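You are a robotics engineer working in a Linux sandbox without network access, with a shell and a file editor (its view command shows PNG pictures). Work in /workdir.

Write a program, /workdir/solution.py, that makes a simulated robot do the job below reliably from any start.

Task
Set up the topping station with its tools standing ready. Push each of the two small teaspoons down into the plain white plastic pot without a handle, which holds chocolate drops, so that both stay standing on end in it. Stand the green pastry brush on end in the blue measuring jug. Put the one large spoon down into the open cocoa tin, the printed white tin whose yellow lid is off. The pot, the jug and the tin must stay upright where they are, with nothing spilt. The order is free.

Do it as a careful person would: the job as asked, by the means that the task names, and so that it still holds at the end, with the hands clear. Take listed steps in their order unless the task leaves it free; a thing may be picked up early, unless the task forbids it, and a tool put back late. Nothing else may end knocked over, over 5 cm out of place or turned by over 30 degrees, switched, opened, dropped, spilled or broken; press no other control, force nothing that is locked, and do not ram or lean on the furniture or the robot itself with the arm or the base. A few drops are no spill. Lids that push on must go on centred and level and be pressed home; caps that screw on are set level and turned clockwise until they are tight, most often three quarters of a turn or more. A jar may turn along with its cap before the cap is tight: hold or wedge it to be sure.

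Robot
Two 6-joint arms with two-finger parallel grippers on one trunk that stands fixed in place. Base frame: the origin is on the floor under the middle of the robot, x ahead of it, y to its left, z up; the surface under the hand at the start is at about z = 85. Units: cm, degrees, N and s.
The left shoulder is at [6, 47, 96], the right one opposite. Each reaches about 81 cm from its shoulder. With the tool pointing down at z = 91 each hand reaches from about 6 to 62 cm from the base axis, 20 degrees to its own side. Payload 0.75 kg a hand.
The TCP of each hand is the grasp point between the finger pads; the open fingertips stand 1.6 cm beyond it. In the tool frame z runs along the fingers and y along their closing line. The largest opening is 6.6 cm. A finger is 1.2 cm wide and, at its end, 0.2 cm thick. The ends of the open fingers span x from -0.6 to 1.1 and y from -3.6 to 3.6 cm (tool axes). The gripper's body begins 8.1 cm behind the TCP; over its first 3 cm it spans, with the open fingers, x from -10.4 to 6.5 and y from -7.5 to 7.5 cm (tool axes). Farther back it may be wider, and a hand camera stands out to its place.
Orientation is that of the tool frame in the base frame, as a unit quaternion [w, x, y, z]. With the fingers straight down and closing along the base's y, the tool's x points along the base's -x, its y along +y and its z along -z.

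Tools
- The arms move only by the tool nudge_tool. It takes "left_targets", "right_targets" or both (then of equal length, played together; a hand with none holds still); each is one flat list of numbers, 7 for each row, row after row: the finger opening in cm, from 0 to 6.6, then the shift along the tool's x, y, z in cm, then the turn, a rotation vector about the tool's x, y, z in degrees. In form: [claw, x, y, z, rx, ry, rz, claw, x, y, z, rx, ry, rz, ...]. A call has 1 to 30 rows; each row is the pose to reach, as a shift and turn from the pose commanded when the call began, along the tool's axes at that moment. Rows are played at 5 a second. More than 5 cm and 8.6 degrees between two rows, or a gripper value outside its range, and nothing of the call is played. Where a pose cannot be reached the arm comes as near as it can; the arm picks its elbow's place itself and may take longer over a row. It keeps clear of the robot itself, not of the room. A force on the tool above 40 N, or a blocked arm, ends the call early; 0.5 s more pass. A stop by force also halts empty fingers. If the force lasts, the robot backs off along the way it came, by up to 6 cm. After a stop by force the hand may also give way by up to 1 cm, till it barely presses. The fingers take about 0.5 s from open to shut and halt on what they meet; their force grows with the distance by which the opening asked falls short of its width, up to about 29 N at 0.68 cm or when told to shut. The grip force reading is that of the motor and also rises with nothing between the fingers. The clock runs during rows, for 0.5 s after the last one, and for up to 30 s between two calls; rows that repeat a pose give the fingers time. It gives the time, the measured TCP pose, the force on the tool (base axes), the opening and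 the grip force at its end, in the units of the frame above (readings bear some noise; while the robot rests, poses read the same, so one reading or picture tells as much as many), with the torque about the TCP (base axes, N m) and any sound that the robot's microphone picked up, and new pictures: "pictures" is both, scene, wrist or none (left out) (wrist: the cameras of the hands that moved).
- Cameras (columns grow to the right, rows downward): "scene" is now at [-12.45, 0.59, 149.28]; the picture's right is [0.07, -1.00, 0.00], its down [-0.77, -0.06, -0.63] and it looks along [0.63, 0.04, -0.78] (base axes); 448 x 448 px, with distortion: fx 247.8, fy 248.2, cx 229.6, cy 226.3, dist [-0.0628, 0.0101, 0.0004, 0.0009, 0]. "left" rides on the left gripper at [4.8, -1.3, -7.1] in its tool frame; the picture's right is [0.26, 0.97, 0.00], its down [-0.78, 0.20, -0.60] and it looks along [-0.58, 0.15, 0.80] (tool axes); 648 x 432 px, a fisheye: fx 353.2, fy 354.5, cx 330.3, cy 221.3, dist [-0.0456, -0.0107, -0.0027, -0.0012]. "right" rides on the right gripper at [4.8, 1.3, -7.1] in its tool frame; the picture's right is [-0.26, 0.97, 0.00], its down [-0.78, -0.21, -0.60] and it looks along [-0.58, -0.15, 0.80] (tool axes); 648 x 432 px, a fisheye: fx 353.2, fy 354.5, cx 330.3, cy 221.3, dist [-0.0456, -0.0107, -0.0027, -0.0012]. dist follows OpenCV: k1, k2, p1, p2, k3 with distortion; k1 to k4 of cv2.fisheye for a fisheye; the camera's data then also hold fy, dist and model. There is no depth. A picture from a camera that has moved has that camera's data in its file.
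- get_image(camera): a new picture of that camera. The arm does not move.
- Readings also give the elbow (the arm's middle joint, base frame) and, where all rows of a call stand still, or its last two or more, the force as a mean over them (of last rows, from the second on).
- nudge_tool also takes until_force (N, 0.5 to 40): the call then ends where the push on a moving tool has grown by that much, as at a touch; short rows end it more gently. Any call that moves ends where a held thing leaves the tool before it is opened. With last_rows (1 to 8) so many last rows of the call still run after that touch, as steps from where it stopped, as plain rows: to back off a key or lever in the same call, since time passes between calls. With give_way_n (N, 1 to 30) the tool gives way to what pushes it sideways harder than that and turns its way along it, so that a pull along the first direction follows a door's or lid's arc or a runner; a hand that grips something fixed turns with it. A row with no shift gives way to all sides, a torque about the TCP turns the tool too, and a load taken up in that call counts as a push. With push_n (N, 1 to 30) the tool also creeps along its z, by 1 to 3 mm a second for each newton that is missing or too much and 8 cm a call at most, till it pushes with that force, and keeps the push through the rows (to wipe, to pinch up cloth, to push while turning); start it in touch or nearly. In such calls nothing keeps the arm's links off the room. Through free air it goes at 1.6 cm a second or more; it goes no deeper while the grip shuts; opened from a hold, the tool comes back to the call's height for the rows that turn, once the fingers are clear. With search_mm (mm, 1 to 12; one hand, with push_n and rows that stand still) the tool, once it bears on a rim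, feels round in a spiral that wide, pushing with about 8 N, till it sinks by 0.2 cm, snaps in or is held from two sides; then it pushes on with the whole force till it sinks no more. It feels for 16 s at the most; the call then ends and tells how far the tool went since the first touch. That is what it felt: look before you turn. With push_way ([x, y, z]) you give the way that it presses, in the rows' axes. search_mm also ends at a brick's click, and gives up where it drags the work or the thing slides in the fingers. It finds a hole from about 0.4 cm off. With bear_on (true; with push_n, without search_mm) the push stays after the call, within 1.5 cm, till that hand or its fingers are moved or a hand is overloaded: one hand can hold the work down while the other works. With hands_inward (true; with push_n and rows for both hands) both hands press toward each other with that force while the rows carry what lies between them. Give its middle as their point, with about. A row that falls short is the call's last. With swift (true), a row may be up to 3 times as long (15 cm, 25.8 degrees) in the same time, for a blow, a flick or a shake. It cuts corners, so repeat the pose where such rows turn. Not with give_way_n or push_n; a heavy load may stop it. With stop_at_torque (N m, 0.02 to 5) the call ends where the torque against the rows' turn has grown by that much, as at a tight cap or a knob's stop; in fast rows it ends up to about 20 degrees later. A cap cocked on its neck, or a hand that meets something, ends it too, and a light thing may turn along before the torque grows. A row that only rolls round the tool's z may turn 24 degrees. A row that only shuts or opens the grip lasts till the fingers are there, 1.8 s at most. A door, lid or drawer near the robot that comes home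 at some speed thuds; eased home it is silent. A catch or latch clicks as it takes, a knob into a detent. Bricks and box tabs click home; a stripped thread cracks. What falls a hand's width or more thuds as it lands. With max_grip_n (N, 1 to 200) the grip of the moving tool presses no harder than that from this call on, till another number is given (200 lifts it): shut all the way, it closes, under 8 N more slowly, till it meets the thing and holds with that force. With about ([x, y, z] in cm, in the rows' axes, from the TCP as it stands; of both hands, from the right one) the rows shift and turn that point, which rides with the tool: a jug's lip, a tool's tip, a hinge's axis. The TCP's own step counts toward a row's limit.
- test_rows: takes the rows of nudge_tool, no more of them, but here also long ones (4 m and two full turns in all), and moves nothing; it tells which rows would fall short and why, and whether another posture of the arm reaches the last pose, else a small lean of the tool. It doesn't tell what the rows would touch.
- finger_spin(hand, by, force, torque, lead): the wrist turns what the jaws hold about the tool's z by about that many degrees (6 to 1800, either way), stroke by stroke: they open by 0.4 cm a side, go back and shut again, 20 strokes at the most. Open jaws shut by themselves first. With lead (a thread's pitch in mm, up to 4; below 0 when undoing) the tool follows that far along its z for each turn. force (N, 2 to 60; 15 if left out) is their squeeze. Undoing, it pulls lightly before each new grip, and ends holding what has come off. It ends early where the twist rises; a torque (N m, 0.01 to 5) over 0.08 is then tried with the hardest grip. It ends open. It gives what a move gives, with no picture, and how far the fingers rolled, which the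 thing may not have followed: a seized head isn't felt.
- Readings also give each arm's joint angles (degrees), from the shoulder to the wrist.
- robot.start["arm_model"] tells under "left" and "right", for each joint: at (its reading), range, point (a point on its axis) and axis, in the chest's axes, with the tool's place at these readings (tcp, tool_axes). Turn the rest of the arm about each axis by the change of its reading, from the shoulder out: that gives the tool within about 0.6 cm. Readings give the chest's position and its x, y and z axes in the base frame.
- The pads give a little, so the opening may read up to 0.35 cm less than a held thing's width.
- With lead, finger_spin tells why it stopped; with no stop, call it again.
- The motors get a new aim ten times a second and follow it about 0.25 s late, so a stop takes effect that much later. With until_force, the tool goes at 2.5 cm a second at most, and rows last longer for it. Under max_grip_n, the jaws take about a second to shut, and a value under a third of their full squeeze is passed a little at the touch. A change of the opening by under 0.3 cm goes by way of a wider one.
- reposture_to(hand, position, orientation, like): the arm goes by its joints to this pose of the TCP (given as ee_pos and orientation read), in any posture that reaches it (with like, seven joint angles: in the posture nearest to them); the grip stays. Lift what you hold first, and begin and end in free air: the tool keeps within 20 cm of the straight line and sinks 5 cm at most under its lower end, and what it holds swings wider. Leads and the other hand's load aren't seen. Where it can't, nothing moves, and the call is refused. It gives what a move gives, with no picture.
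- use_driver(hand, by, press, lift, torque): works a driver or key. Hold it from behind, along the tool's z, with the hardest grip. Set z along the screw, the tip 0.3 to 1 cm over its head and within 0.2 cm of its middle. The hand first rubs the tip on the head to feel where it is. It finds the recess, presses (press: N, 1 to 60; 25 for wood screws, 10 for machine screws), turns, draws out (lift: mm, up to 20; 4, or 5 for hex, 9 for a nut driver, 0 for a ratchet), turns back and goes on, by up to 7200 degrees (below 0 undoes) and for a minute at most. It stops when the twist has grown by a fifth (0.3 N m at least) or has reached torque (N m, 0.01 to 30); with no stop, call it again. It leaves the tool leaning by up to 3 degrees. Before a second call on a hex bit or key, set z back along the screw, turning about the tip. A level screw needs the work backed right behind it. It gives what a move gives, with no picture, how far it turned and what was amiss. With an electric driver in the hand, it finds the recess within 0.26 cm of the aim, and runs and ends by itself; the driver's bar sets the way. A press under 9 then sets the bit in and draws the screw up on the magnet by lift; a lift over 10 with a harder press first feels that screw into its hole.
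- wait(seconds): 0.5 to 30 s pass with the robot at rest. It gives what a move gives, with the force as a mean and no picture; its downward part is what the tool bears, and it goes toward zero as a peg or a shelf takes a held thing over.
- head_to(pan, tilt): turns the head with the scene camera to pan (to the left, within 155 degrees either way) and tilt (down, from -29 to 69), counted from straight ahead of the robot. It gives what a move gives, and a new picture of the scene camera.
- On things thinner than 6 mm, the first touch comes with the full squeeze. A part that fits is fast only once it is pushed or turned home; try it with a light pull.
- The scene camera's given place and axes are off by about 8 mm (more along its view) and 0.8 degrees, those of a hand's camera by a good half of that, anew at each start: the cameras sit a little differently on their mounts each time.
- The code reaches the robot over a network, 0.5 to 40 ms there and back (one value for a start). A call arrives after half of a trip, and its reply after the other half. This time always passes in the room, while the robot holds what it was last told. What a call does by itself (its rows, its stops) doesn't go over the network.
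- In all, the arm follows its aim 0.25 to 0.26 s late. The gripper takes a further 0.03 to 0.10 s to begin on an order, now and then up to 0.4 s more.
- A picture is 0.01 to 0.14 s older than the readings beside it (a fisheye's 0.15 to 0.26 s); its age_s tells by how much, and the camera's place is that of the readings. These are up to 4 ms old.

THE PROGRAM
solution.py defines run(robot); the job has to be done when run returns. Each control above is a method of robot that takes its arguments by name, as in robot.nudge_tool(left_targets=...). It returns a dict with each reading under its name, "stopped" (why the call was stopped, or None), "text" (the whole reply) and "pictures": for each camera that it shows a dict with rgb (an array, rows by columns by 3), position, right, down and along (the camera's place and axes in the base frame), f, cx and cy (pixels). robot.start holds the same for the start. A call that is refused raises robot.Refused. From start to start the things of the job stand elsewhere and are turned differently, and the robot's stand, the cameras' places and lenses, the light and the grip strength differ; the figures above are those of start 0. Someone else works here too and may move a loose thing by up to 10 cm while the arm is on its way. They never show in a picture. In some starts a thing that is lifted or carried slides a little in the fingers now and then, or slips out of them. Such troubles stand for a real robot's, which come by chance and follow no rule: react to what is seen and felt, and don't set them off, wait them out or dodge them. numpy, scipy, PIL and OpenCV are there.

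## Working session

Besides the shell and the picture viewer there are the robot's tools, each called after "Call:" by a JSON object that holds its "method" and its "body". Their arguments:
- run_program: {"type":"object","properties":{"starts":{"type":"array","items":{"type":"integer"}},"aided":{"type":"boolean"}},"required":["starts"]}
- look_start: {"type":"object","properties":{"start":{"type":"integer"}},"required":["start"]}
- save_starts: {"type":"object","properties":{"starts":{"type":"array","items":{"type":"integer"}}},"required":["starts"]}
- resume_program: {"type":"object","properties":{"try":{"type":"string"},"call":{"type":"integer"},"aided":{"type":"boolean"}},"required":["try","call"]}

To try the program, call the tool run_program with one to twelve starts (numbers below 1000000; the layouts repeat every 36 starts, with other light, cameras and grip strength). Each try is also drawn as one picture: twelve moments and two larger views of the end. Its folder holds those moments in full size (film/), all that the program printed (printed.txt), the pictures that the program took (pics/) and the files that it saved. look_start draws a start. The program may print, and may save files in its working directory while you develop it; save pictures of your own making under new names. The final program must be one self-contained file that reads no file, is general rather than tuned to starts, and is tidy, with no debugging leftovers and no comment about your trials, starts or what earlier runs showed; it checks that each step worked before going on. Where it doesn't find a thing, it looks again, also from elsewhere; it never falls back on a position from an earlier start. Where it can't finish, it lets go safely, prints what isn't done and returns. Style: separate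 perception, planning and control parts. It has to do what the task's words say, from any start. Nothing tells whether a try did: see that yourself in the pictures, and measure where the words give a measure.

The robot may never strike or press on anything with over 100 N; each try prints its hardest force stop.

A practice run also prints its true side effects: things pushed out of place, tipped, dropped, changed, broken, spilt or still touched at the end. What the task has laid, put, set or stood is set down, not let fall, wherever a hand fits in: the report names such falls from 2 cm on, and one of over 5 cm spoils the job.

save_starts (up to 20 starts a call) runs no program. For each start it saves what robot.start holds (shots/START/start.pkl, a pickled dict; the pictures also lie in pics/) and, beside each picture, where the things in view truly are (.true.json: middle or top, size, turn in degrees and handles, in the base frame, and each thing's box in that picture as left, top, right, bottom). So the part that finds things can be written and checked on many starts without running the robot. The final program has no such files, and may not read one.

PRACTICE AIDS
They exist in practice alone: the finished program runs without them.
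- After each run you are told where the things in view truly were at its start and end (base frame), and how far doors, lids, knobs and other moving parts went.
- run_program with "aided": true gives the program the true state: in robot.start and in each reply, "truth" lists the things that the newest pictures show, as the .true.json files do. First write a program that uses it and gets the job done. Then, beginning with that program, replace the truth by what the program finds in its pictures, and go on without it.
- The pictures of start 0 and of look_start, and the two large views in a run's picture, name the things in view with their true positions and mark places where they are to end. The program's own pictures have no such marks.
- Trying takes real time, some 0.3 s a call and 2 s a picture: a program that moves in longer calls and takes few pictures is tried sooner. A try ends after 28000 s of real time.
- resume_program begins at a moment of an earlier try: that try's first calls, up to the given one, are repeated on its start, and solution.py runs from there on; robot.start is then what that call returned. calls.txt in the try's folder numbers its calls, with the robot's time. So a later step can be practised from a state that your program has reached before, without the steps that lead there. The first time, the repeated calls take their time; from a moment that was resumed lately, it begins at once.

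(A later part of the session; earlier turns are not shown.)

```bash
cd /workdir; cat src/00_head.py src/10_view.py src/11_flat.py
```

```text
"""Sets up the topping station: teaspoons into the pot, brush into the jug, spoon into the tin.

Perception fits outline models of the things to the pictures. Planning chooses a hand, a grasp and
free paths. Control moves the soft arms and checks each step. Units are cm and degrees.
"""
import copy
import itertools
from dataclasses import dataclass, replace
from functools import cached_property, reduce

import cv2
import numpy as np
from scipy.spatial import cKDTree
from scipy.spatial.transform import Rotation

TABLE = 85.0
UP = np.array([0.0, 0.0, 1.0])
HANDS = ("left", "right")


# ======================================================================================
# Geometry
# ======================================================================================

def norm(v):
    return np.linalg.norm(v, axis=-1)


def unit(v):
    v = np.asarray(v, float)
    return v / (norm(v)[..., None] + 1e-12)


def vector(*parts):
    return np.stack(np.broadcast_arrays(*parts), -1).astype(float)


def heading(angle):
    a = np.radians(angle)
    return vector(np.cos(a), np.sin(a), 0.0)


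def bearing(v):
    return np.degrees(np.arctan2(v[..., 1], v[..., 0]))


def wrapped(angle):
    return (angle + 180.0) % 360.0 - 180.0


def angle_between(a, b):
    return np.degrees(np.arccos(np.clip(np.sum(unit(a) * unit(b), -1), -1, 1)))


def turn(rotvec):
    """Rotation matrices for rotation vectors."""
    v = np.asarray(rotvec, float)
    return Rotation.from_rotvec(v.reshape(-1, 3), degrees=True).as_matrix().reshape(v.shape + (3,))


def turn_y(angle):
    return turn(vector(0.0, angle, 0.0))


def turn_z(angle):
    return turn(vector(0.0, 0.0, angle))


def rotvec_of(matrix):
    return Rotation.from_matrix(matrix).as_rotvec(degrees=True)


def transposed(matrix):
    return np.swapaxes(matrix, -1, -2)


def rotated(matrix, v):
    return np.einsum("...ij,...j->...i", matrix, v)


def grid(*axes):
    """All combinations of the given values, one to a row."""
    return np.stack(np.meshgrid(*axes, indexing="ij"), -1).reshape(-1, len(axes)).astype(float)


def steps(half, step):
    n = int(round(half / step))
    return np.arange(-n, n + 1) * step


@dataclass(eq=False)
class Pose:
    """A place p and axes R; both may carry leading batch dimensions."""
    p: np.ndarray
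    R: np.ndarray

    def __matmul__(self, other):
        return Pose(self.p + rotated(self.R, other.p), self.R @ other.R)

    def __getitem__(self, index):
        return Pose(self.p[index], self.R[index])

    def inverse(self):
        return Pose(-rotated(transposed(self.R), self.p), transposed(self.R))

    def shifted(self, shift):
        p = self.p + shift
        return Pose(p, np.broadcast_to(self.R, p.shape + (3,)))

    def point(self, local):
        return self.p + rotated(self.R, np.asarray(local, float))

    def points(self, local):
        return self.p[..., None, :] + local @ transposed(self.R)


# ======================================================================================
# The things of the job
# ======================================================================================

@dataclass(frozen=True)
class VesselKind:
    name: str
    foot_radius: float
    rim_radius: float
    height: float
    floor: float


@dataclass(frozen=True)
class UtensilKind:
    """Its frame has the origin under the handle's end, x towards the head and z up as it lies."""
    name: str
    count: int
    profile: tuple      # rows of distance from the handle's end, half width, height; five round the end
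    thickness: float
    outlined: float     # how much of the length shows as an outline on the table
    head: float         # where the widest part is
    hold: float         # where the fingers take it for standing it up
    tilts: tuple        # how far the fingers may lean towards the head as they take it
    rolls: tuple        # how far they may lean sideways, to get it from beside a vessel
    opening: float      # how wide the fingers are as they come down around it
    squeeze: float      # the grip that keeps it from swinging without rolling it over
    vessel: VesselKind
    aside: float        # how far off the vessel's middle it is set down
    leans: tuple        # how far it may lean to that side, so that it comes to rest on the nearest rim
    push: float         # how far the hand is sent beyond where it stops; a hard push makes a tip skid on a bare floor

    @property
    def length(self):
        return self.profile[-1][0]

    def half_width(self, along):
        return np.interp(along, *np.array(self.profile).T[[0, 1]])

    def height(self, along):
        return np.interp(along, *np.array(self.profile).T[[0, 2]])

    def spine(self, along):
        return vector(along, 0.0, self.height(along))


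SPOON_PROFILE = np.array([
    (0.0, 0.0, 0.15), (0.03, 0.16, 0.15), (0.12, 0.3, 0.15), (0.26, 0.41, 0.15), (0.45, 0.45, 0.15),
    (2.0, 0.41, 0.33), (5.0, 0.3, 0.75), (7.0, 0.22, 1.05), (8.6, 0.19, 1.25),
    (9.4, 0.25, 1.15), (9.9, 0.8, 1.05), (10.6, 1.27, 1.05), (11.5, 1.43, 1.1), (12.5, 1.25, 1.15),
    (13.4, 0.8, 1.2), (14.0, 0.2, 1.25)])
BRUSH_PROFILE = (
    (0.0, 0.0, 0.55), (0.01, 0.3, 0.55), (0.04, 0.55, 0.55), (0.15, 0.72, 0.55), (0.45, 0.8, 0.55),
    (7.3, 0.68, 0.55), (12.0, 1.75, 0.55), (21.0, 1.75, 0.55))

POT = VesselKind("pot", 4.4, 5.3, 11.0, 0.4)
TIN = VesselKind("tin", 3.75, 3.75, 12.5, 0.4)
JUG = VesselKind("jug", 5.0, 5.95, 14.4, 0.4)
VESSELS = (JUG, TIN, POT)

TEASPOON = UtensilKind("teaspoon", 2, tuple(map(tuple, SPOON_PROFILE)), thickness=0.16, outlined=14.0, head=11.6,
                       hold=3.1, tilts=(12, 20, 28, 36), rolls=(-22, -11, 11, 22), opening=3.4, squeeze=18,
                       vessel=POT, aside=2.5, leans=(9,), push=1.3)
SPOON = UtensilKind("spoon", 1, tuple(map(tuple, SPOON_PROFILE * 1.35)), thickness=0.22, outlined=18.9, head=15.7,
                    hold=5.6, tilts=(5, 14, 23, 32), rolls=(-24, -12, 12, 24), opening=3.6, squeeze=25,
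                    vessel=TIN, aside=0.0, leans=(2, 8), push=1.1)
BRUSH = UtensilKind("brush", 1, BRUSH_PROFILE, thickness=1.1, outlined=14.2, head=18.0,
                    hold=3.4, tilts=(-4, 5, 14, 23), rolls=(-11, 11), opening=5.4, squeeze=30,
                    vessel=JUG, aside=2.6, leans=(7.5,), push=0.65)
UTENSILS = (BRUSH, SPOON, TEASPOON)


@dataclass(eq=False)
class Vessel:
    kind: VesselKind
    foot: np.ndarray
    score: float = 0.0
    handle_bearings: tuple = ()     # the ways in which the jug's handle may point
    holds: tuple = ()               # the utensils that were let go in it, relative to its foot

    @property
    def mouth(self):
        return self.foot + UP * self.kind.height

    def shifted(self, shift):
        return replace(self, foot=self.foot + shift)


@dataclass(eq=False)
class Utensil:
    kind: UtensilKind
    pose: Pose
    score: float = 0.0

    @property
    def yaw(self):
        return float(bearing(self.pose.R[:, 0]))

    @property
    def middle(self):
        return self.at(self.kind.length / 2)

    @property
    def tip(self):
        return self.at(self.kind.length)

    def at(self, along):
        return self.pose.point(self.kind.spine(along))

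    def spine(self, count=12):
        return self.at(np.linspace(0, self.kind.length, count))

    def shifted(self, shift):
        return replace(self, pose=self.pose.shifted(shift))

    def turned(self, axis, angle):
        """The same, turned about the place where it is held."""
        centre, R = self.at(self.kind.hold), turn(angle * unit(axis))
        return replace(self, pose=Pose(centre - R @ centre, R) @ self.pose)

    def rolled(self, angle):
        return self.turned(self.at(self.kind.hold + 1) - self.at(self.kind.hold - 1), angle)

    def swung(self, angle):
        """For one in a tool's frame: the same, with its head swung the way the fingers point."""
        return self.turned(np.cross(self.pose.R[:, 0], (0, 0, 1)), angle)


# ======================================================================================
# Perception: pictures, edges and outline fitting
# ======================================================================================

class Edges:
    """Thin edges, 0 to 255, for each pixel and each of a few directions of the edge's normal.

    'any' tells how busy the picture is at each pixel, 0 to 1, whatever the direction.
    """
    BINS = 8

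    def __init__(self, maps, busy):
        self.maps = maps
        self.any = busy
        self._wider = {}

    @classmethod
    def of(cls, image, blur, faint):
        normals = heading(np.arange(cls.BINS) * 180 / cls.BINS)[:, :2].astype(np.float32)

        def slopes(picture):
            gradients = [np.gradient(channel) for channel in cv2.split(picture)]
            yy, xy, xx = (sum(g[i] * g[j] for g in gradients) / len(gradients) for i, j in ((0, 0), (0, 1), (1, 1)))
            return (np.sqrt(np.maximum(xx * c * c + 2 * xy * c * s + yy * s * s, 0)) for c, s in normals)

        sharp = cv2.GaussianBlur(image, (0, 0), blur)
        across, crests = [], []
        for normal, slope, detail in zip(normals, slopes(sharp),
                                         slopes(sharp - cv2.GaussianBlur(sharp, (0, 0), 3 * blur))):
            ahead, behind = (cv2.warpAffine(slope, np.c_[np.eye(2), way * normal], slope.shape[::-1])
                             for way in (1, -1))
            across.append(np.minimum(slope, detail))
            crests.append(slope >= np.maximum(ahead, behind))
        steepest = reduce(np.maximum, across)
        noise = np.percentile(steepest, 35)
        maps = []
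        for i, crest in enumerate(crests):
            strength = np.maximum(across[i] - 0.6 * across[i - cls.BINS // 2] - noise, 0)
            thin = crest * strength / (strength + faint + 1.5 * noise)
            maps.append(cv2.convertScaleAbs(cv2.GaussianBlur(thin, (0, 0), 0.9 * blur), alpha=255 * 2.3 * blur))
        busy = np.maximum(steepest - 1.5 * noise, 0)
        return cls(np.dstack(maps), busy / (busy + faint + 1.5 * noise))

    def wider(self, radius):
        """The same edges spread by some pixels, for a coarse search."""
        radius = int(round(radius))
        if radius < 1:
            return self
        if radius not in self._wider:
            disc = cv2.getStructuringElement(cv2.MORPH_ELLIPSE, (2 * radius + 1, 2 * radius + 1))
            self._wider[radius] = Edges(cv2.GaussianBlur(cv2.dilate(self.maps, disc), (0, 0), radius / 2), self.any)
        return self._wider[radius]


class View:
    """A picture with its camera, and the mask of the pixels that show the room."""

    def __init__(self, picture, zoom=1):
        self.rgb = cv2.resize(np.asarray(picture["rgb"], np.uint8), None, fx=zoom, fy=zoom,
                              interpolation=cv2.INTER_CUBIC)
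        axes = np.array([picture["right"], picture["down"], picture["along"]], float).T
        self.pose = Pose(np.array(picture["position"], float), Rotation.from_matrix(axes).as_matrix())
        self.focal = zoom * np.array([picture["f"], picture.get("fy", picture["f"])])
        self.centre = zoom * (np.array([picture["cx"], picture["cy"]]) + 0.5) - 0.5
        self.dist = list(picture.get("dist", ())) + [0.0] * 5
        self.fisheye = picture.get("model") == "fisheye"
        self.blur = 0.6 + 0.4 * zoom
        self.free = np.zeros(self.rgb.shape[:2], np.uint8)
        self.free[3:-3, 3:-3] = 1
        if self.fisheye:
            v, u = np.indices(self.free.shape)
            self.free[np.hypot(u - self.centre[0], v - self.centre[1]) > 0.95 * self.focal[0]] = 0

    def project(self, points):
        local = (points - self.pose.p) @ self.pose.R
        x, y, z = local[..., 0], local[..., 1], local[..., 2]
        k = self.dist
        if self.fisheye:
            r = np.hypot(x, y) + 1e-9
            t = np.minimum(np.arctan2(r, z), 1.3)
            s = t * t
            gain = t * (1 + s * (k[0] + s * (k[1] + s * (k[2] + s * k[3])))) / r
            u, v = x * gain, y * gain
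        else:
            z = np.maximum(z, 1.0)
            x, y = x / z, y / z
            s = np.minimum(x * x + y * y, 3.0)
            gain = 1 + s * (k[0] + s * (k[1] + s * k[4]))
            u = x * gain + 2 * k[2] * x * y + k[3] * (s + 2 * x * x)
            v = y * gain + 2 * k[3] * x * y + k[2] * (s + 2 * y * y)
        return np.stack([u, v], -1) * self.focal + self.centre

    def pixels(self, points):
        """Row and column indices of points; what is outside lands on the masked border."""
        return self.indices(self.project(points))

    def indices(self, uv):
        rows, columns = self.free.shape
        return (np.clip(uv[..., 1] + 0.5, 0, rows - 1).astype(np.int32),
                np.clip(uv[..., 0] + 0.5, 0, columns - 1).astype(np.int32))

    def scale_at(self, point):
        """Pixels to the centimetre."""
        return self.focal[0] / norm(point - self.pose.p)

    def hide(self, points, margin):
        """Masks the convex outline of the points, and some pixels around it."""
        hull = cv2.convexHull(np.clip(self.project(points), -4000, 4000).astype(np.int32))
        cv2.fillConvexPoly(self.free, hull, 0)
        cv2.polylines(self.free, [hull], True, 0, 2 * int(margin) + 1)

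    def hide_balls(self, centres, radii, margin):
        for centre, radius in zip(centres, radii):
            if (centre - self.pose.p) @ self.pose.R[:, 2] > 5:
                size = int((radius + margin) * self.scale_at(centre))
                cv2.circle(self.free, self.project(centre).astype(int), size, 0, -1)

    def copy(self):
        twin = copy.copy(self)
        twin.free = self.free.copy()
        return twin

    @cached_property
    def light(self):
        """Log brightness of the colours, with the colour cast taken out."""
        light = np.log(self.rgb.astype(np.float32) + 12.0)
        shown = light[self.free > 0][::7]
        return light - np.median(shown - shown.mean(-1, keepdims=True), 0)

    @cached_property
    def smooth(self):
        return cv2.GaussianBlur(self.light, (0, 0), 0.8 * self.blur)

    @cached_property
    def grey(self):
        return cv2.GaussianBlur(self.light.mean(-1), (0, 0), self.blur)

    @cached_property
    def green(self):
        r, g, b = cv2.split(cv2.GaussianBlur(self.light, (0, 0), self.blur))
        return np.clip((g - np.maximum(r, b) - 0.06) / 0.36, 0, 1)

    @cached_property
    def blue(self):
        r, g, b = cv2.split(cv2.GaussianBlur(self.light, (0, 0), self.blur))
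        return np.clip((b - r - 0.2) / 0.3, 0, 1) * (b > g)

    @cached_property
    def warm(self):
        return np.clip(cv2.GaussianBlur(self.light[..., 0] - self.light[..., 2], (0, 0), 1.5 * self.blur), -0.2, 0.2)

    @cached_property
    def coloured(self):
        return np.clip((np.ptp(cv2.GaussianBlur(self.light, (0, 0), self.blur), axis=-1) - 0.2) / 0.15, 0, 1)

    @cached_property
    def edges(self):
        return Edges.of(self.light, self.blur, 0.006)

    @cached_property
    def green_edges(self):
        return Edges.of(self.green, self.blur, 0.025)

    def mean_at(self, image, points):
        """Mean of an image over the unmasked points of each row."""
        return self.mean_over(image, self.pixels(points))

    def mean_over(self, image, pixels):
        seen = self.free[pixels]
        return (image[pixels] * seen).sum(-1) / (seen.sum(-1) + 1e-3)

    def support(self, edges, points, tangents):
        """How well edges follow each row of outline points, and how much of it is in view."""
        uv = self.project(points)
        way = self.project(points + 0.1 * tangents) - uv
        bins = np.round(np.arctan2(way[..., 0], -way[..., 1]) * Edges.BINS / np.pi).astype(np.int32)
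        rows, columns = self.indices(uv)
        seen = self.free[rows, columns]
        total = (edges.maps[rows, columns, bins % Edges.BINS] * seen).sum(-1) / 255
        return total / (seen.sum(-1) + 0.05 * seen.shape[-1]), seen.mean(-1)


def scores_of(score, tries):
    return np.concatenate([score(tries[i:i + 2000]) for i in range(0, len(tries), 2000)])


def climb(score, start, spans, rounds=5):
    """Maximises a score by ever finer grids around the best try. Returns it with its score."""
    spans = np.array(spans, float)
    ticks = (0, -1, 1) if np.count_nonzero(spans) > 3 else (0, -0.5, 0.5, -1, 1)
    pattern = grid(*[ticks if span else (0,) for span in spans]) * spans
    best = np.array(start, float)
    for n in range(rounds):
        tries = best + pattern * 0.62 ** n
        scores = score(tries)
        best = tries[np.argmax(scores)]
    return best, float(scores.max())


def peaks(tries, scores, apart, count):
    """The best tries whose places lie apart."""
    found = []
    scores = scores.copy()
    while len(found) < count and np.isfinite(scores.max()):
        found.append(tries[np.argmax(scores)])
        scores[norm(tries[:, :2] - found[-1][:2]) < apart] = -np.inf
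    return found


# ======================================================================================
# Perception: the hand's own fingers
# ======================================================================================

FULL_OPENING = 6.6
FINGERTIP_Z = 1.6
FINGERTIP_X = (-0.25, 0.75)


def fingertips(opening):
    """The corners of both fingers' ends, in the tool frame."""
    return grid(FINGERTIP_X, (-opening / 2, opening / 2), (FINGERTIP_Z,))


def finger_body(side, opening):
    """Points on the edges of one finger, in the tool frame."""
    tip = grid(FINGERTIP_X, (0.0, 0.25), (FINGERTIP_Z,))
    waist = grid((-2.2, 2.3), (0.3, 2.4), (-3.2,))
    root = grid((-3.0, 3.0), (0.5, 3.3), (-6.0,))
    t = np.linspace(0, 1, 6)[:, None, None]
    points = np.concatenate([tip + (waist - tip) * t, waist + (root - waist) * t]).reshape(-1, 3)
    return (points + [0, opening / 2, 0]) * [1, side, 1]


def camera_mount_error(view, tool):
    """The true place of a hand's camera less its given one, in tool axes, from the open fingers."""
    camera = tool.inverse().point(view.pose.p)
    t = np.linspace(0.1, 1, 8)[:, None]
    outline, outward = [], []
    for side in (-1, 1):
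        far = side * camera[1] < 0
        corners = np.array([(-2.0, 0.9 if far else 0.42), (-1.0, 0.0), (0.0, 0.0),
                            (-0.36 if far else -0.45, 1.5)]) + [FINGERTIP_X[1], FULL_OPENING / 2]
        for a, b in zip(corners, corners[1:]):
            outline.append((a + (b - a) * t) * [1, side])
            outward.append(np.tile(unit([b[1] - a[1], a[0] - b[0]]) * [1, side], (len(t), 1)))
    outline = np.c_[np.concatenate(outline), np.full(6 * len(t), FINGERTIP_Z)]
    outward = np.c_[np.concatenate(outward), np.zeros(6 * len(t))]

    def contrast(shifts, gap):
        outside, inside = (view.grey[view.pixels(tool.point(outline + way * outward - shifts[:, None]))]
                           for way in (gap, -gap))
        return np.clip(outside - inside, -0.3, 0.6).mean(-1)

    tries = grid(*[steps(1.2, 0.12)] * 3)
    best = tries[np.argmax(scores_of(lambda s: contrast(s, 0.15), tries))]
    best, score = climb(lambda s: contrast(s, 0.06), best, (0.15, 0.15, 0.2))
    return best if score > 0.2 else None


# ======================================================================================
# Perception: utensils lying on the table
# ======================================================================================

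FAINTEST = 0.15     # the lowest score at which an outline may be that of a utensil


def flat_outline(kind, close):
    """Outline points with tangents, and points around them where the table must be bare.

    For a close view, more of them lie near the handle's end.
    """
    end, gap = kind.outlined, 0.7 if close else 1.1
    cap = np.linspace(0, 1, 9 if close else 5)[1:] ** 2 * kind.half_width(0.9)
    half = np.r_[cap, 0.9 + (end - 1.05) * np.linspace(0, 1, 28) ** (1.5 if close else 1)]
    along, side = np.r_[half[::-1], 0, half], np.r_[-np.ones_like(half), 0, np.ones_like(half)]
    points = vector(along, side * kind.half_width(along), kind.height(along))
    across = np.outer((-0.6, -0.2, 0.2, 0.6), (0, 1, 0))
    tangents = np.concatenate([unit(np.gradient(points, axis=0)), np.tile((0, -1, 0), (4, 1))])
    points = np.concatenate([points, kind.spine(end) + across * kind.half_width(end)])
    along = np.linspace(0, end, 16)
    beyond = grid(gap * np.array([0.7, 1.1, 1.5]), (-0.3, 0.3), (0,))
    around = [vector(along, side * (kind.half_width(along) + gap), kind.height(along)) for side in (-1, 1)]
    return points, tangents, np.concatenate([*around, kind.spine(0) - beyond, kind.spine(end) + beyond])


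def flat_poses(tries, pivot):
    """Poses from rows of x, y, yaw and height, which place the point 'pivot' cm from the handle's end."""
    R = turn_z(tries[:, 2])
    return Pose(vector(tries[:, 0], tries[:, 1], tries[:, 3]) - pivot * R[:, :, 0], R)


def flat_score(view, kind, spread=0.0, close=False):
    """Scores poses of a lying utensil by the edges along its outline and the calm around it."""
    edges = (view.green_edges if kind is BRUSH else view.edges).wider(spread)
    points, tangents, around = flat_outline(kind, close)
    middle = points[::4] * [1, 0, 1]

    def score(poses):
        outline, ways = poses.points(points), tangents @ transposed(poses.R)
        facing = np.sign(np.sum((ways @ turn_z(-90)) * (view.pose.p - outline), -1))
        outline[..., 2] -= 0.45 * kind.thickness * facing
        support, seen = view.support(edges, outline, ways)
        if kind is not BRUSH:
            support -= 0.6 * view.mean_at(view.coloured, poses.points(middle))
        hidden = np.maximum((0.3 if close else 0.7) - seen, 0)
        return support - view.mean_at(edges.any, poses.points(around)) - 2 * hidden
    return score


def find_utensils(view, kinds, area):
    """All likely utensils of the given kinds with the head on the area's points, the best first."""
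    if BRUSH in kinds:
        evidence = view.green
    else:
        evidence = view.edges.any * (1 - cv2.dilate(view.coloured, np.ones((7, 7))))

    def ring(radius):
        at = view.pixels(area[:, None] + UP + radius * heading(np.arange(0, 360, 30)))
        return (evidence[at] * view.free[at]).mean(-1)

    blob = (ring(0.5) + ring(1.1)) / 2 - ring(3.2)
    seeds = peaks(area[blob > 0.1], blob[blob > 0.1], 2.5, 16) if (blob > 0.1).any() else []
    found = []
    for seed, kind in itertools.product(seeds, kinds):
        tries = grid(steps(1.0, 0.5), steps(1.0, 0.5), np.arange(0, 360, 4), (TABLE,)) + [*seed[:2], 0, 0]
        widest = 0.83 * kind.outlined
        coarse, fine = flat_score(view, kind, 0.25 * view.scale_at(seed)), flat_score(view, kind)
        best = tries[np.argmax(scores_of(lambda rows: coarse(flat_poses(rows, widest)), tries))]
        best[:2] -= heading(best[2])[:2] * (widest - kind.outlined / 2)
        best, score = climb(lambda rows: fine(flat_poses(rows, kind.outlined / 2)), best, (0.5, 0.5, 3, 0), 6)
        found.append(Utensil(kind, flat_poses(best[None], kind.outlined / 2)[0], score))
    distinct = []   # a small spoon's outline also fits a part of the large one, so the length counts too
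    for one in sorted(found, key=lambda u: -u.score * u.kind.length ** 0.75):
        if one.score > FAINTEST and not any(overlap(one, other) for other in distinct):
            distinct.append(one)
    return distinct


def overlap(one, other):
    return np.mean(norm(one.spine()[:, None] - other.spine(30)).min(1) < 1.5) > 0.3


def refit_close(view, guess, pivot, reach, lengthwise):
    """Fits a lying utensil in a close view, within 'reach' cm across a guess and 'lengthwise' cm along it.

    The hand's true angles differ from the read ones, so the table may seem to slope about the point 'pivot'.
    """
    kind = guess.kind
    origin = guess.pose @ Pose(vector(pivot, 0, 0), np.eye(3))

    def poses(rows):
        along, across, yaw, slope = rows.T
        R = turn_z(yaw) @ turn_y(slope)
        return origin @ Pose(vector(along * (lengthwise > 0), across, 0) - pivot * R[..., 0], R)

    def scoring(spread):
        score = flat_score(view, kind, spread * view.scale_at(guess.middle), close=True)
        return lambda rows: score(poses(rows)) - 0.015 * np.sum((rows / [reach, reach, 10, 4]) ** 2, -1)

    coarse, fine = scoring(0.16), scoring(0.04)
    tries = grid(steps(lengthwise, 0.45), steps(reach, 0.25), steps(9, 2.25), (-3, 0, 3))
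    starts = [climb(coarse, best, (0.3, 0.15, 1.2, 2), 4)[0] for best in peaks(tries, scores_of(coarse, tries), 0.6, 5)]
    best, score = max((climb(fine, best, (0.25, 0.12, 1, 1.2), 6) for best in starts), key=lambda fit: fit[1])
    return Utensil(kind, poses(best * [1, 1, 1, 0]), score)
```

```bash
cd /workdir; cat src/12_vessel.py src/13_held.py src/14_table.py
```

```text
# ======================================================================================
# Perception: vessels
# ======================================================================================

def vessel_frames(view, feet):
    """Frames at the vessels' feet with x towards the camera."""
    return Pose(feet, turn_z(bearing(view.pose.p - feet)))


def wall_points(kind, angles, levels, share=1.0):
    rows = grid(angles, levels)
    radius = share * (kind.foot_radius + (kind.rim_radius - kind.foot_radius) * rows[:, 1:])
    return heading(rows[:, 0]) * radius + UP * kind.height * rows[:, 1:]


def vessel_body(vessel):
    return vessel.foot + wall_points(vessel.kind, np.arange(0, 360, 20), (0, 1))


def vessel_outline(kind, distance, elevation):
    """Rim, sides and near foot of a vessel seen from its +x, as points with tangents."""
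    flare = (kind.rim_radius - kind.foot_radius) / kind.height
    graze = np.degrees(np.arccos(np.clip(kind.foot_radius / distance + flare * np.tan(np.radians(elevation)), 0, 0.9)))
    rim, foot = np.arange(0, 360, 12.0), np.linspace(-graze, graze, 10)
    levels = np.linspace(0.06, 0.9, 11)
    points = [wall_points(kind, rim, (1,)), wall_points(kind, foot, (0,)), wall_points(kind, (-graze, graze), levels)]
    sides = unit(UP + flare * heading(np.repeat((-graze, graze), len(levels))))
    return np.concatenate(points), np.concatenate([heading(rim + 90), heading(foot + 90), sides])


def vessel_score(view, kind, near, spread=0.0):
    """Scores frames of a vessel that stands about at 'near' by its outline and its looks."""
    ray = view.pose.p - near
    points, tangents = vessel_outline(kind, norm(ray[:2]), 90 - angle_between(ray, UP))
    wall = wall_points(kind, np.linspace(-50, 50, 5), (0.2, 0.45, 0.7))
    lining = wall_points(kind, np.linspace(130, 230, 5), (0.76, 0.87))
    beside = wall_points(kind, (-100, -80, 80, 100), (0.2, 0.5, 0.8), 1.45)
    edges = view.edges.wider(spread)

    def score(frames):
        support, seen = view.support(edges, frames.points(points), tangents @ transposed(frames.R))
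        places = [view.pixels(frames.points(part)) for part in (wall, lining, beside)]

        def means(image):
            return np.array([view.mean_over(image, place) for place in places])

        blue = means(view.blue)     # each of these holds the values of the wall, the lining and what is beside
        if kind is JUG:             # blue outside and inside
            looks = 0.6 * np.minimum(blue[:2] - 0.7, 0).sum(0)
        elif kind is TIN:           # light outside, dark inside
            grey = means(view.grey)
            looks = (0.5 * np.clip(grey[0] - grey[1] - 0.5, -1, 0) + 0.4 * np.clip(grey[0] - grey[2] + 0.3, -1, 0)
                     - blue[0])
        else:                       # plain and warm white throughout
            warm, grey = means(view.warm), means(view.grey)
            looks = (0.1 - 0.35 * means(edges.any)[:2].sum(0) + 3 * np.clip(warm[:2].min(0) - warm[2] - 0.07, -0.15, 0)
                     - 0.4 * np.maximum(np.abs(grey[0] - grey[1]) - 0.35, 0) - blue[0])
        return support + looks - 2 * np.maximum(0.6 - seen, 0)
    return score


def find_vessel(view, kind, area, step):
    """The best fit of a vessel with its foot on the area's points, which lie 'step' apart."""
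    near = area.mean(0)

    def on_table(score):
        return lambda rows: score(vessel_frames(view, vector(rows[:, 0], rows[:, 1], TABLE)))

    coarse = on_table(vessel_score(view, kind, near, 0.45 * step * view.scale_at(near)))
    fits = []
    for start in peaks(area, scores_of(coarse, area), 3.0, 6):
        fine = on_table(vessel_score(view, kind, start))
        tries = start[:2] + grid(steps(2.1, 0.3), steps(1.2, 0.3)) * step
        fits.append(climb(fine, tries[np.argmax(fine(tries))], (0.25, 0.25), 3))
    best, score = max(fits, key=lambda fit: fit[1])
    vessel = Vessel(kind, np.array([*best, TABLE]), score)
    if kind is JUG:
        vessel.handle_bearings = jug_handle_bearings(view, vessel)
    return vessel


JUG_HANDLE = np.array([(7.0, 0, 13.6), (8.5, 0, 13.4)] + [(9.5, 0, z) for z in np.linspace(12.5, 4.5, 6)])


def jug_handle_bearings(view, jug):
    """The bearings at which the handle shows, or else those at which the jug would hide it."""
    outside = view.copy()
    outside.hide(vessel_body(jug), 2)
    bearings = np.arange(0, 360, 10.0)
    at = view.pixels(Pose(jug.foot, turn_z(bearings)).points(JUG_HANDLE))
    blue = cv2.dilate(view.blue, np.ones((5, 5)))[at]
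    seen = outside.free[at]
    belief = ((2 * blue - 1) * seen).sum(-1)
    return tuple(bearings[belief >= belief.max() - 2.5])


def vessel_sureness(view, vessel):
    """How well a view shows the vessel where it is believed."""
    score = vessel_score(view, vessel.kind, vessel.foot)
    return score(vessel_frames(view, vessel.foot + grid(*[steps(0.3, 0.15)] * 3))).max()


def align_view(view, vessel, reach):
    """Moves the camera so that the vessel in its picture is where it is believed. Returns the fit's score."""
    base = vessel_frames(view, vessel.foot)
    ray = unit(vessel.mouth - view.pose.p)
    axes = np.array([base.R[:, 1], np.cross(ray, base.R[:, 1]), ray])

    def frames(rows):
        R = turn(rows[:, 3:] @ base.R.T[:2]) @ base.R
        return Pose(vessel.mouth + rows[:, :3] @ axes - R[:, :, 2] * vessel.kind.height, R)

    def scoring(spread):
        score = vessel_score(view, vessel.kind, vessel.foot, spread * view.scale_at(vessel.mouth))
        return lambda rows: score(frames(rows)) - 0.015 * np.sum((rows[:, 2:] / [3, 4, 4]) ** 2, -1)

    coarse, fine = scoring(0.4), scoring(0)
    tries = grid(steps(reach, 0.6), steps(reach, 0.6), (-3, 0, 3), (-4, 0, 4), (-4, 0, 4))
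    starts = [climb(coarse, start, (0.5, 0.5, 2, 3, 3), 4)[0]
              for start in peaks(tries, scores_of(coarse, tries), 1.0, 4)]
    best, score = max((climb(fine, start, (0.25, 0.25, 1.2, 2, 2), 7) for start in starts), key=lambda fit: fit[1])
    view.pose = base @ frames(best[None])[0].inverse() @ view.pose
    return score


# ======================================================================================
# Perception: a utensil in the hand, over its vessel
# ======================================================================================

UNKNOWN_CHANGE = 0.2
SURE_HELD = 0.23


def window_at(view, place):
    row, column = view.pixels(place)
    return np.s_[max(row - 110, 0):row + 110, max(column - 110, 0):column + 110]


def swayed(image, shift):
    return cv2.warpAffine(image, np.c_[np.eye(2), shift], image.shape[1::-1], borderMode=cv2.BORDER_REPLICATE)


def steady(view, before, place):
    """Makes up for what a camera has swayed since an earlier view from the same spot."""
    window = window_at(before, place)
    now, then = view.smooth[window], before.smooth[window]
    alike = cv2.GaussianBlur(np.float32(np.abs(now - then).max(-1) < 0.4) * view.free[window], (0, 0), 4) ** 4
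    details = [(grey - cv2.GaussianBlur(grey, (0, 0), 3)) * alike for grey in (then.mean(-1), now.mean(-1))]

    def likeness(shifts):
        return -np.array([np.abs(swayed(details[0], shift) - details[1]).sum() for shift in shifts])

    view.centre = before.centre + climb(likeness, (0, 0), (4, 4), 6)[0]
    return view


def change_map(view, before, place):
    """How surely each pixel differs from an earlier view, 0 to 1."""
    window = window_at(view, place)
    now, then = view.smooth, swayed(before.smooth, view.centre - before.centre)
    then += np.median((now - then)[window], (0, 1))
    near = cv2.getStructuringElement(cv2.MORPH_CROSS, (3, 3))
    change = np.maximum(np.maximum(now - cv2.dilate(then, near), cv2.erode(then, near) - now), 0).mean(-1)
    change /= change + 0.025 + 2 * np.median(np.abs(now - then)[window])
    change[(view.free & before.free) == 0] = UNKNOWN_CHANGE
    change[arm_mask(view, (then - now).mean(-1), view.scale_at(place))] = UNKNOWN_CHANGE
    return change


def arm_mask(view, darkening, scale):
    """Where a black arm has come into the picture: large solid patches that have gone dark."""
    disc = cv2.getStructuringElement(cv2.MORPH_ELLIPSE, (2 * int(0.45 * scale) + 1,) * 2)
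    solid = cv2.morphologyEx(np.uint8((darkening > 0.4) & (view.green < 0.3)), cv2.MORPH_OPEN, disc)
    _, labels, stats, _ = cv2.connectedComponentsWithStats(solid)
    large = (stats[:, cv2.CC_STAT_AREA] > 30 * scale ** 2)[labels] * solid
    return cv2.dilate(large, disc) > 0


def body_points(utensil, eye, along):
    """Points on a stretch of a utensil as it shows to an eye, and points beside it, in its own frame."""
    kind = utensil.kind
    sideways = unit(np.cross(utensil.pose.inverse().point(eye), (1, 0, 0)))
    width = kind.half_width(along)
    belly = np.maximum(0.33 * (width - 0.45), 0) * (kind is not BRUSH)
    middle = kind.spine(along) - np.outer(belly, UP)
    half = np.hypot(width * sideways[1], (belly + kind.thickness / 2) * sideways[2])[:, None]
    return (np.concatenate([middle + share * half * sideways for share in (-0.7, 0, 0.7)]),
            np.concatenate([middle + way * (half + 0.75) * sideways for way in (1, -1)]))


def change_score(view, change, guess, body, beside):
    """Scores poses of a utensil by the change on it less that beside it, in a coarse or a fine way."""
    images = [cv2.GaussianBlur(change, (0, 0), spread * view.scale_at(guess.tip)) for spread in (0.07, 0.3)]

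    def score(poses, coarse):
        on, off = (images[coarse][view.pixels(poses.points(part))].mean(-1) for part in (body, beside))
        return on - off
    return score


def fit_hanging(view, before, guess, ways, reaches, lean_axis, most_lean):
    """Fits a held utensil by shifting it along two ways and leaning it about its head."""
    kind = guess.kind
    body, beside = body_points(guess, view.pose.p, np.r_[np.linspace(kind.hold + 1.5, kind.head - 2.5, 10),
                                                        np.linspace(kind.head - 2, kind.length - 0.3, 12)])
    beyond = kind.spine(kind.length) + grid((0.7, 1.1, 1.5), (-0.4, 0.4), (-0.4, 0.4))
    score = change_score(view, change_map(view, before, guess.middle), guess, body, np.concatenate([beside, beyond]))

    def poses(rows):
        R = turn(rows[:, 2:] * lean_axis) @ guess.pose.R
        return Pose(guess.at(kind.head) + rows[:, :2] @ ways - rotated(R, kind.spine(kind.head)), R)

    def total(coarse):
        def scores(rows):
            tried = poses(rows)
            at_fingers = (tried.point(kind.spine(kind.hold)) - guess.at(kind.hold)) @ np.linalg.pinv(ways)
            doubt = 0.1 * np.sum((at_fingers / reaches) ** 2, -1) + 0.13 * (rows[:, 2] / most_lean) ** 2
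            return score(tried, coarse) - doubt
        return scores

    tries = grid(steps(reaches[0] + most_lean / 8, 0.4), steps(reaches[1], 0.4), steps(most_lean, 4))
    spans = np.array([0.3, 0.3, 3.0])
    starts = [climb(total(True), start, spans, 3)[0] for start in peaks(tries, scores_of(total(True), tries), 1.0, 4)]
    best = max((climb(total(False), start, spans) for start in starts), key=lambda fit: fit[1])[0]
    found = poses(best[None])
    return Utensil(kind, found[0], float(score(found, False)[0])), best


def fit_held(close_views, far_views, guess, closing):
    """Fits a held utensil to two pairs of views, each of now and of before it came. Gives both scores too.

    The close views give its lean, which is likeliest about the fingers' closing line, and its place but
    for the distance. The far views give that.
    """
    eye = close_views[0].pose.p
    ahead = unit((guess.middle - eye) * [1, 1, 0])
    lean_axis = unit(ahead + 4 * (ahead @ closing) * closing * [1, 1, 0])
    close = fit_hanging(*close_views, guess, np.array([np.cross(ahead, UP), UP]), (4.5, 4.0), lean_axis, 32)[0]
    ray = unit(close.at(guess.kind.head) - eye)
    far, shift = fit_hanging(*far_views, close, np.array([ray, UP]), (5.0, 0.9), np.cross(ahead, UP), 12)
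    return far.shifted(-shift[1] * UP), (close.score, far.score)


def fit_standing(view, before, vessel, guess):
    """Finds the handle of a utensil that was let go in a vessel, wherever it has come to lean."""
    kind = guess.kind
    body, beside = body_points(guess, view.pose.p, np.linspace(0.4, kind.length - vessel.kind.height + 1.5, 8))
    score = change_score(view, change_map(view, before, vessel.mouth), guess, body, beside)

    def poses(rows):
        tops = vessel.mouth + vector(rows[:, 0], rows[:, 1], 0)
        axis = np.cross(guess.pose.R[:, 0], unit(guess.tip - tops))
        R = turn(unit(axis) * angle_between(guess.pose.R[:, 0], guess.tip - tops)[:, None]) @ guess.pose.R
        return Pose(guess.tip - rotated(R, kind.spine(kind.length)), R)

    tries = grid(*[steps(vessel.kind.rim_radius + 0.5, 0.25)] * 2)
    scores = score(poses(tries), False) - 0.02 * angle_between(poses(tries).R[:, :, 0], guess.pose.R[:, 0]) / 5
    return Utensil(kind, poses(tries)[np.argmax(scores)], float(scores.max()))


# ======================================================================================
# Perception: what is on the table
# ======================================================================================

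def table_area(xs, ys, step):
    return grid(np.arange(*xs, step), np.arange(*ys, step), (TABLE,))


def area_around(point, reach, step):
    return grid(point[0] + steps(reach, step), point[1] + steps(reach, step), (TABLE,))


def find_front_edge(view):
    """A frame on the table's front edge, with x towards the table's middle."""
    line = vector(0, np.linspace(-45, 45, 46), 0)

    def frames(rows):
        return Pose(vector(rows[:, 0], 0, TABLE), turn_z(rows[:, 1]))

    def score(rows):
        edge = frames(rows)
        support = view.support(view.edges.wider(1), edge.points(line), edge.R[:, None, :, 1])[0]
        grey, busy = ([view.mean_at(image, edge.points(line + (x, 0, 0))) for x in (1.8, -1.8)]
                      for image in (view.grey, view.edges.any))
        return support + np.clip(grey[0] - grey[1], -0.5, 0.5) - busy[0]

    tries = grid(np.arange(12, 38, 0.3), steps(20, 0.5))
    return frames(tries[[np.argmax(scores_of(score, tries))]])[0]


class Table:
    """The things as the scene camera shows them, shifted by what the hands have found of its error."""
    SURE_VESSEL = 0.25
    SURE_STANDING = 0.15

    def __init__(self):
        self.vessels = {}
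        self.lying = []
        self.futile = []                    # lying utensils that were gone for in vain
        self.clutter = np.zeros((0, 3))     # places where the table does not look bare
        self.edge = None
        self.shift = np.zeros(3)
        self.weight = 0.5

    def correct(self, shift, weight):
        """Weighs in one more finding of the shift."""
        self.weight += weight
        change = (shift - self.shift) * [1, 1, 0] * weight / self.weight
        self.shift = self.shift + change
        self.edge = self.edge.shifted(change)
        self.clutter = self.clutter + change
        self.vessels = {kind: one.shifted(change) for kind, one in self.vessels.items()}
        self.lying = [one.shifted(change) for one in self.lying]

    def inside(self, points):
        """How far points lie behind the table's front edge."""
        return self.edge.inverse().point(points)[..., 0]

    def columns(self, shift=0.0):
        """Cylinders that cover the vessels and what stands in them."""
        columns = [cover(vessel.shifted(shift)) for vessel in self.vessels.values()
                   for cover in (vessel_columns, leaning_columns)]
        return np.concatenate([np.zeros((0, 5)), *columns])

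    def seek_vessel(self, view, kind, area):
        for other in self.vessels.values():
            if other.kind is not kind:
                area = area[norm(area - other.foot) > kind.foot_radius + other.kind.foot_radius]
        return find_vessel(view, kind, area[self.inside(area) > 3], 1.0)

    def follow_vessel(self, view, known):
        """Where the view shows a known vessel; the known one itself if the view does not tell."""
        found = find_vessel(view, known.kind, area_around(known.foot, 1, 1.0), 1.0)
        if found.score < 0.8 * known.score:
            found = self.seek_vessel(view, known.kind, area_around(known.foot, 13, 1.0))
        shown = view.free[view.pixels(vessel_body(known))].mean()
        sure = shown > 0.6 and found.score > max(self.SURE_VESSEL, 0.7 * known.score)
        return replace(found, holds=known.holds) if sure else known

    def note_vessels(self, view):
        """Adds the vessels that the view shows, and follows the known ones."""
        for kind in VESSELS:
            if kind in self.vessels:
                self.vessels[kind] = self.follow_vessel(view, self.vessels[kind])
            else:
                found = self.seek_vessel(view, kind, table_area((30, 86), (-64, 56), 1.0))
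                if found.score > self.SURE_VESSEL:
                    self.vessels[kind] = found

    def note_clutter(self, view):
        area = table_area((18, 62), (-42, 42), 1.0)
        self.clutter = area[cv2.GaussianBlur(view.edges.any, (0, 0), 4)[view.pixels(area)] > 0.2]

    def any_vessel_moved(self, view):
        return any(norm(self.follow_vessel(view, known).foot - known.foot) > 3 for known in self.vessels.values())

    def utensils_in(self, view, kinds, area):
        """The utensils of these kinds, or that look alike, with their heads in the area; the surest first."""
        view = view.copy()
        margin = 2.5 if view.fisheye else 0.6
        for vessel in self.vessels.values():
            view.hide(vessel_body(vessel), margin * view.scale_at(vessel.mouth))
        if not view.fisheye:
            view.hide(self.edge.points(grid((0.7, -12), np.linspace(-75, 75, 9), (0,))), 0)
        area = area[self.inside(area) > -margin]
        loose = [kind for kind in UTENSILS if self.missing(kind) or self.unconfirmed(kind)]
        alike = ([kind for kind in loose if kind is not BRUSH], [kind for kind in loose if kind is BRUSH])
        found = [one for group in alike if set(group) & set(kinds) for one in find_utensils(view, group, area)]
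        return sorted((one for one in found if self.inside(one.middle) > -margin), key=lambda one: -one.score)

    def placed(self, kind):
        return self.vessels[kind.vessel].holds if kind.vessel in self.vessels else ()

    def missing(self, kind):
        return kind.count - len(self.placed(kind))

    def unconfirmed(self, kind):
        """The utensils that were let go in their vessel but not seen standing."""
        return [one for one in self.placed(kind) if one.score < self.SURE_STANDING]

    def candidates(self, kind):
        """The lying utensils of a kind, the likeliest first. Each vain attempt makes one less likely."""
        rated = [replace(one, score=one.score * 0.6 ** sum(overlap(one, vain) for vain in self.futile
                                                           if vain.kind is kind))
                 for one in self.lying if one.kind is kind]
        return sorted((one for one in rated if one.score > FAINTEST), key=lambda one: -one.score)

    def waiting(self, kind):
        """The likeliest lying utensils of a kind, as many as are still to be done."""
        return self.candidates(kind)[:self.missing(kind)] if kind.vessel in self.vessels else []

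    def recheck(self):
        """Counts a utensil as missing again if it was not seen standing and one too many lies on the table."""
        for kind in UTENSILS:
            if self.unconfirmed(kind) and sum(one.score > 0.3 for one in self.candidates(kind)) > self.missing(kind):
                vessel = self.vessels[kind.vessel]
                vessel.holds = tuple(sorted(vessel.holds, key=lambda one: one.score)[1:])

    def hemmed_in(self, utensil):
        """Whether its handle lies so near an empty vessel that a long utensil in that would be in the way."""
        return any(norm((utensil.spine()[:8] - vessel.foot)[:, :2]).min() < kind.rim_radius + 6.5
                   for kind, vessel in self.vessels.items()
                   if kind not in (POT, utensil.kind.vessel) and not vessel.holds)

    def bare_poses(self, kind):
        """Poses in which a utensil could lie clear of everything else."""
        rows = grid(np.arange(30, 50, 4), np.arange(-30, 31, 5), np.arange(0, 360, 20), (TABLE,))
        poses = flat_poses(rows, kind.length / 2)
        spines = poses.points(kind.spine(np.linspace(0, kind.length, 6)))
        bare = (column_gaps(self.columns(), spines).min(1) > 5) & (self.inside(spines).min(1) > 5)
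        for things, gap in [(other.spine(), 4.5) for other in self.lying] + [(self.clutter, 2.0)]:
            bare &= cKDTree(things[:, :2]).query(spines[..., :2])[0].min(1) > gap
        return poses[bare]
```

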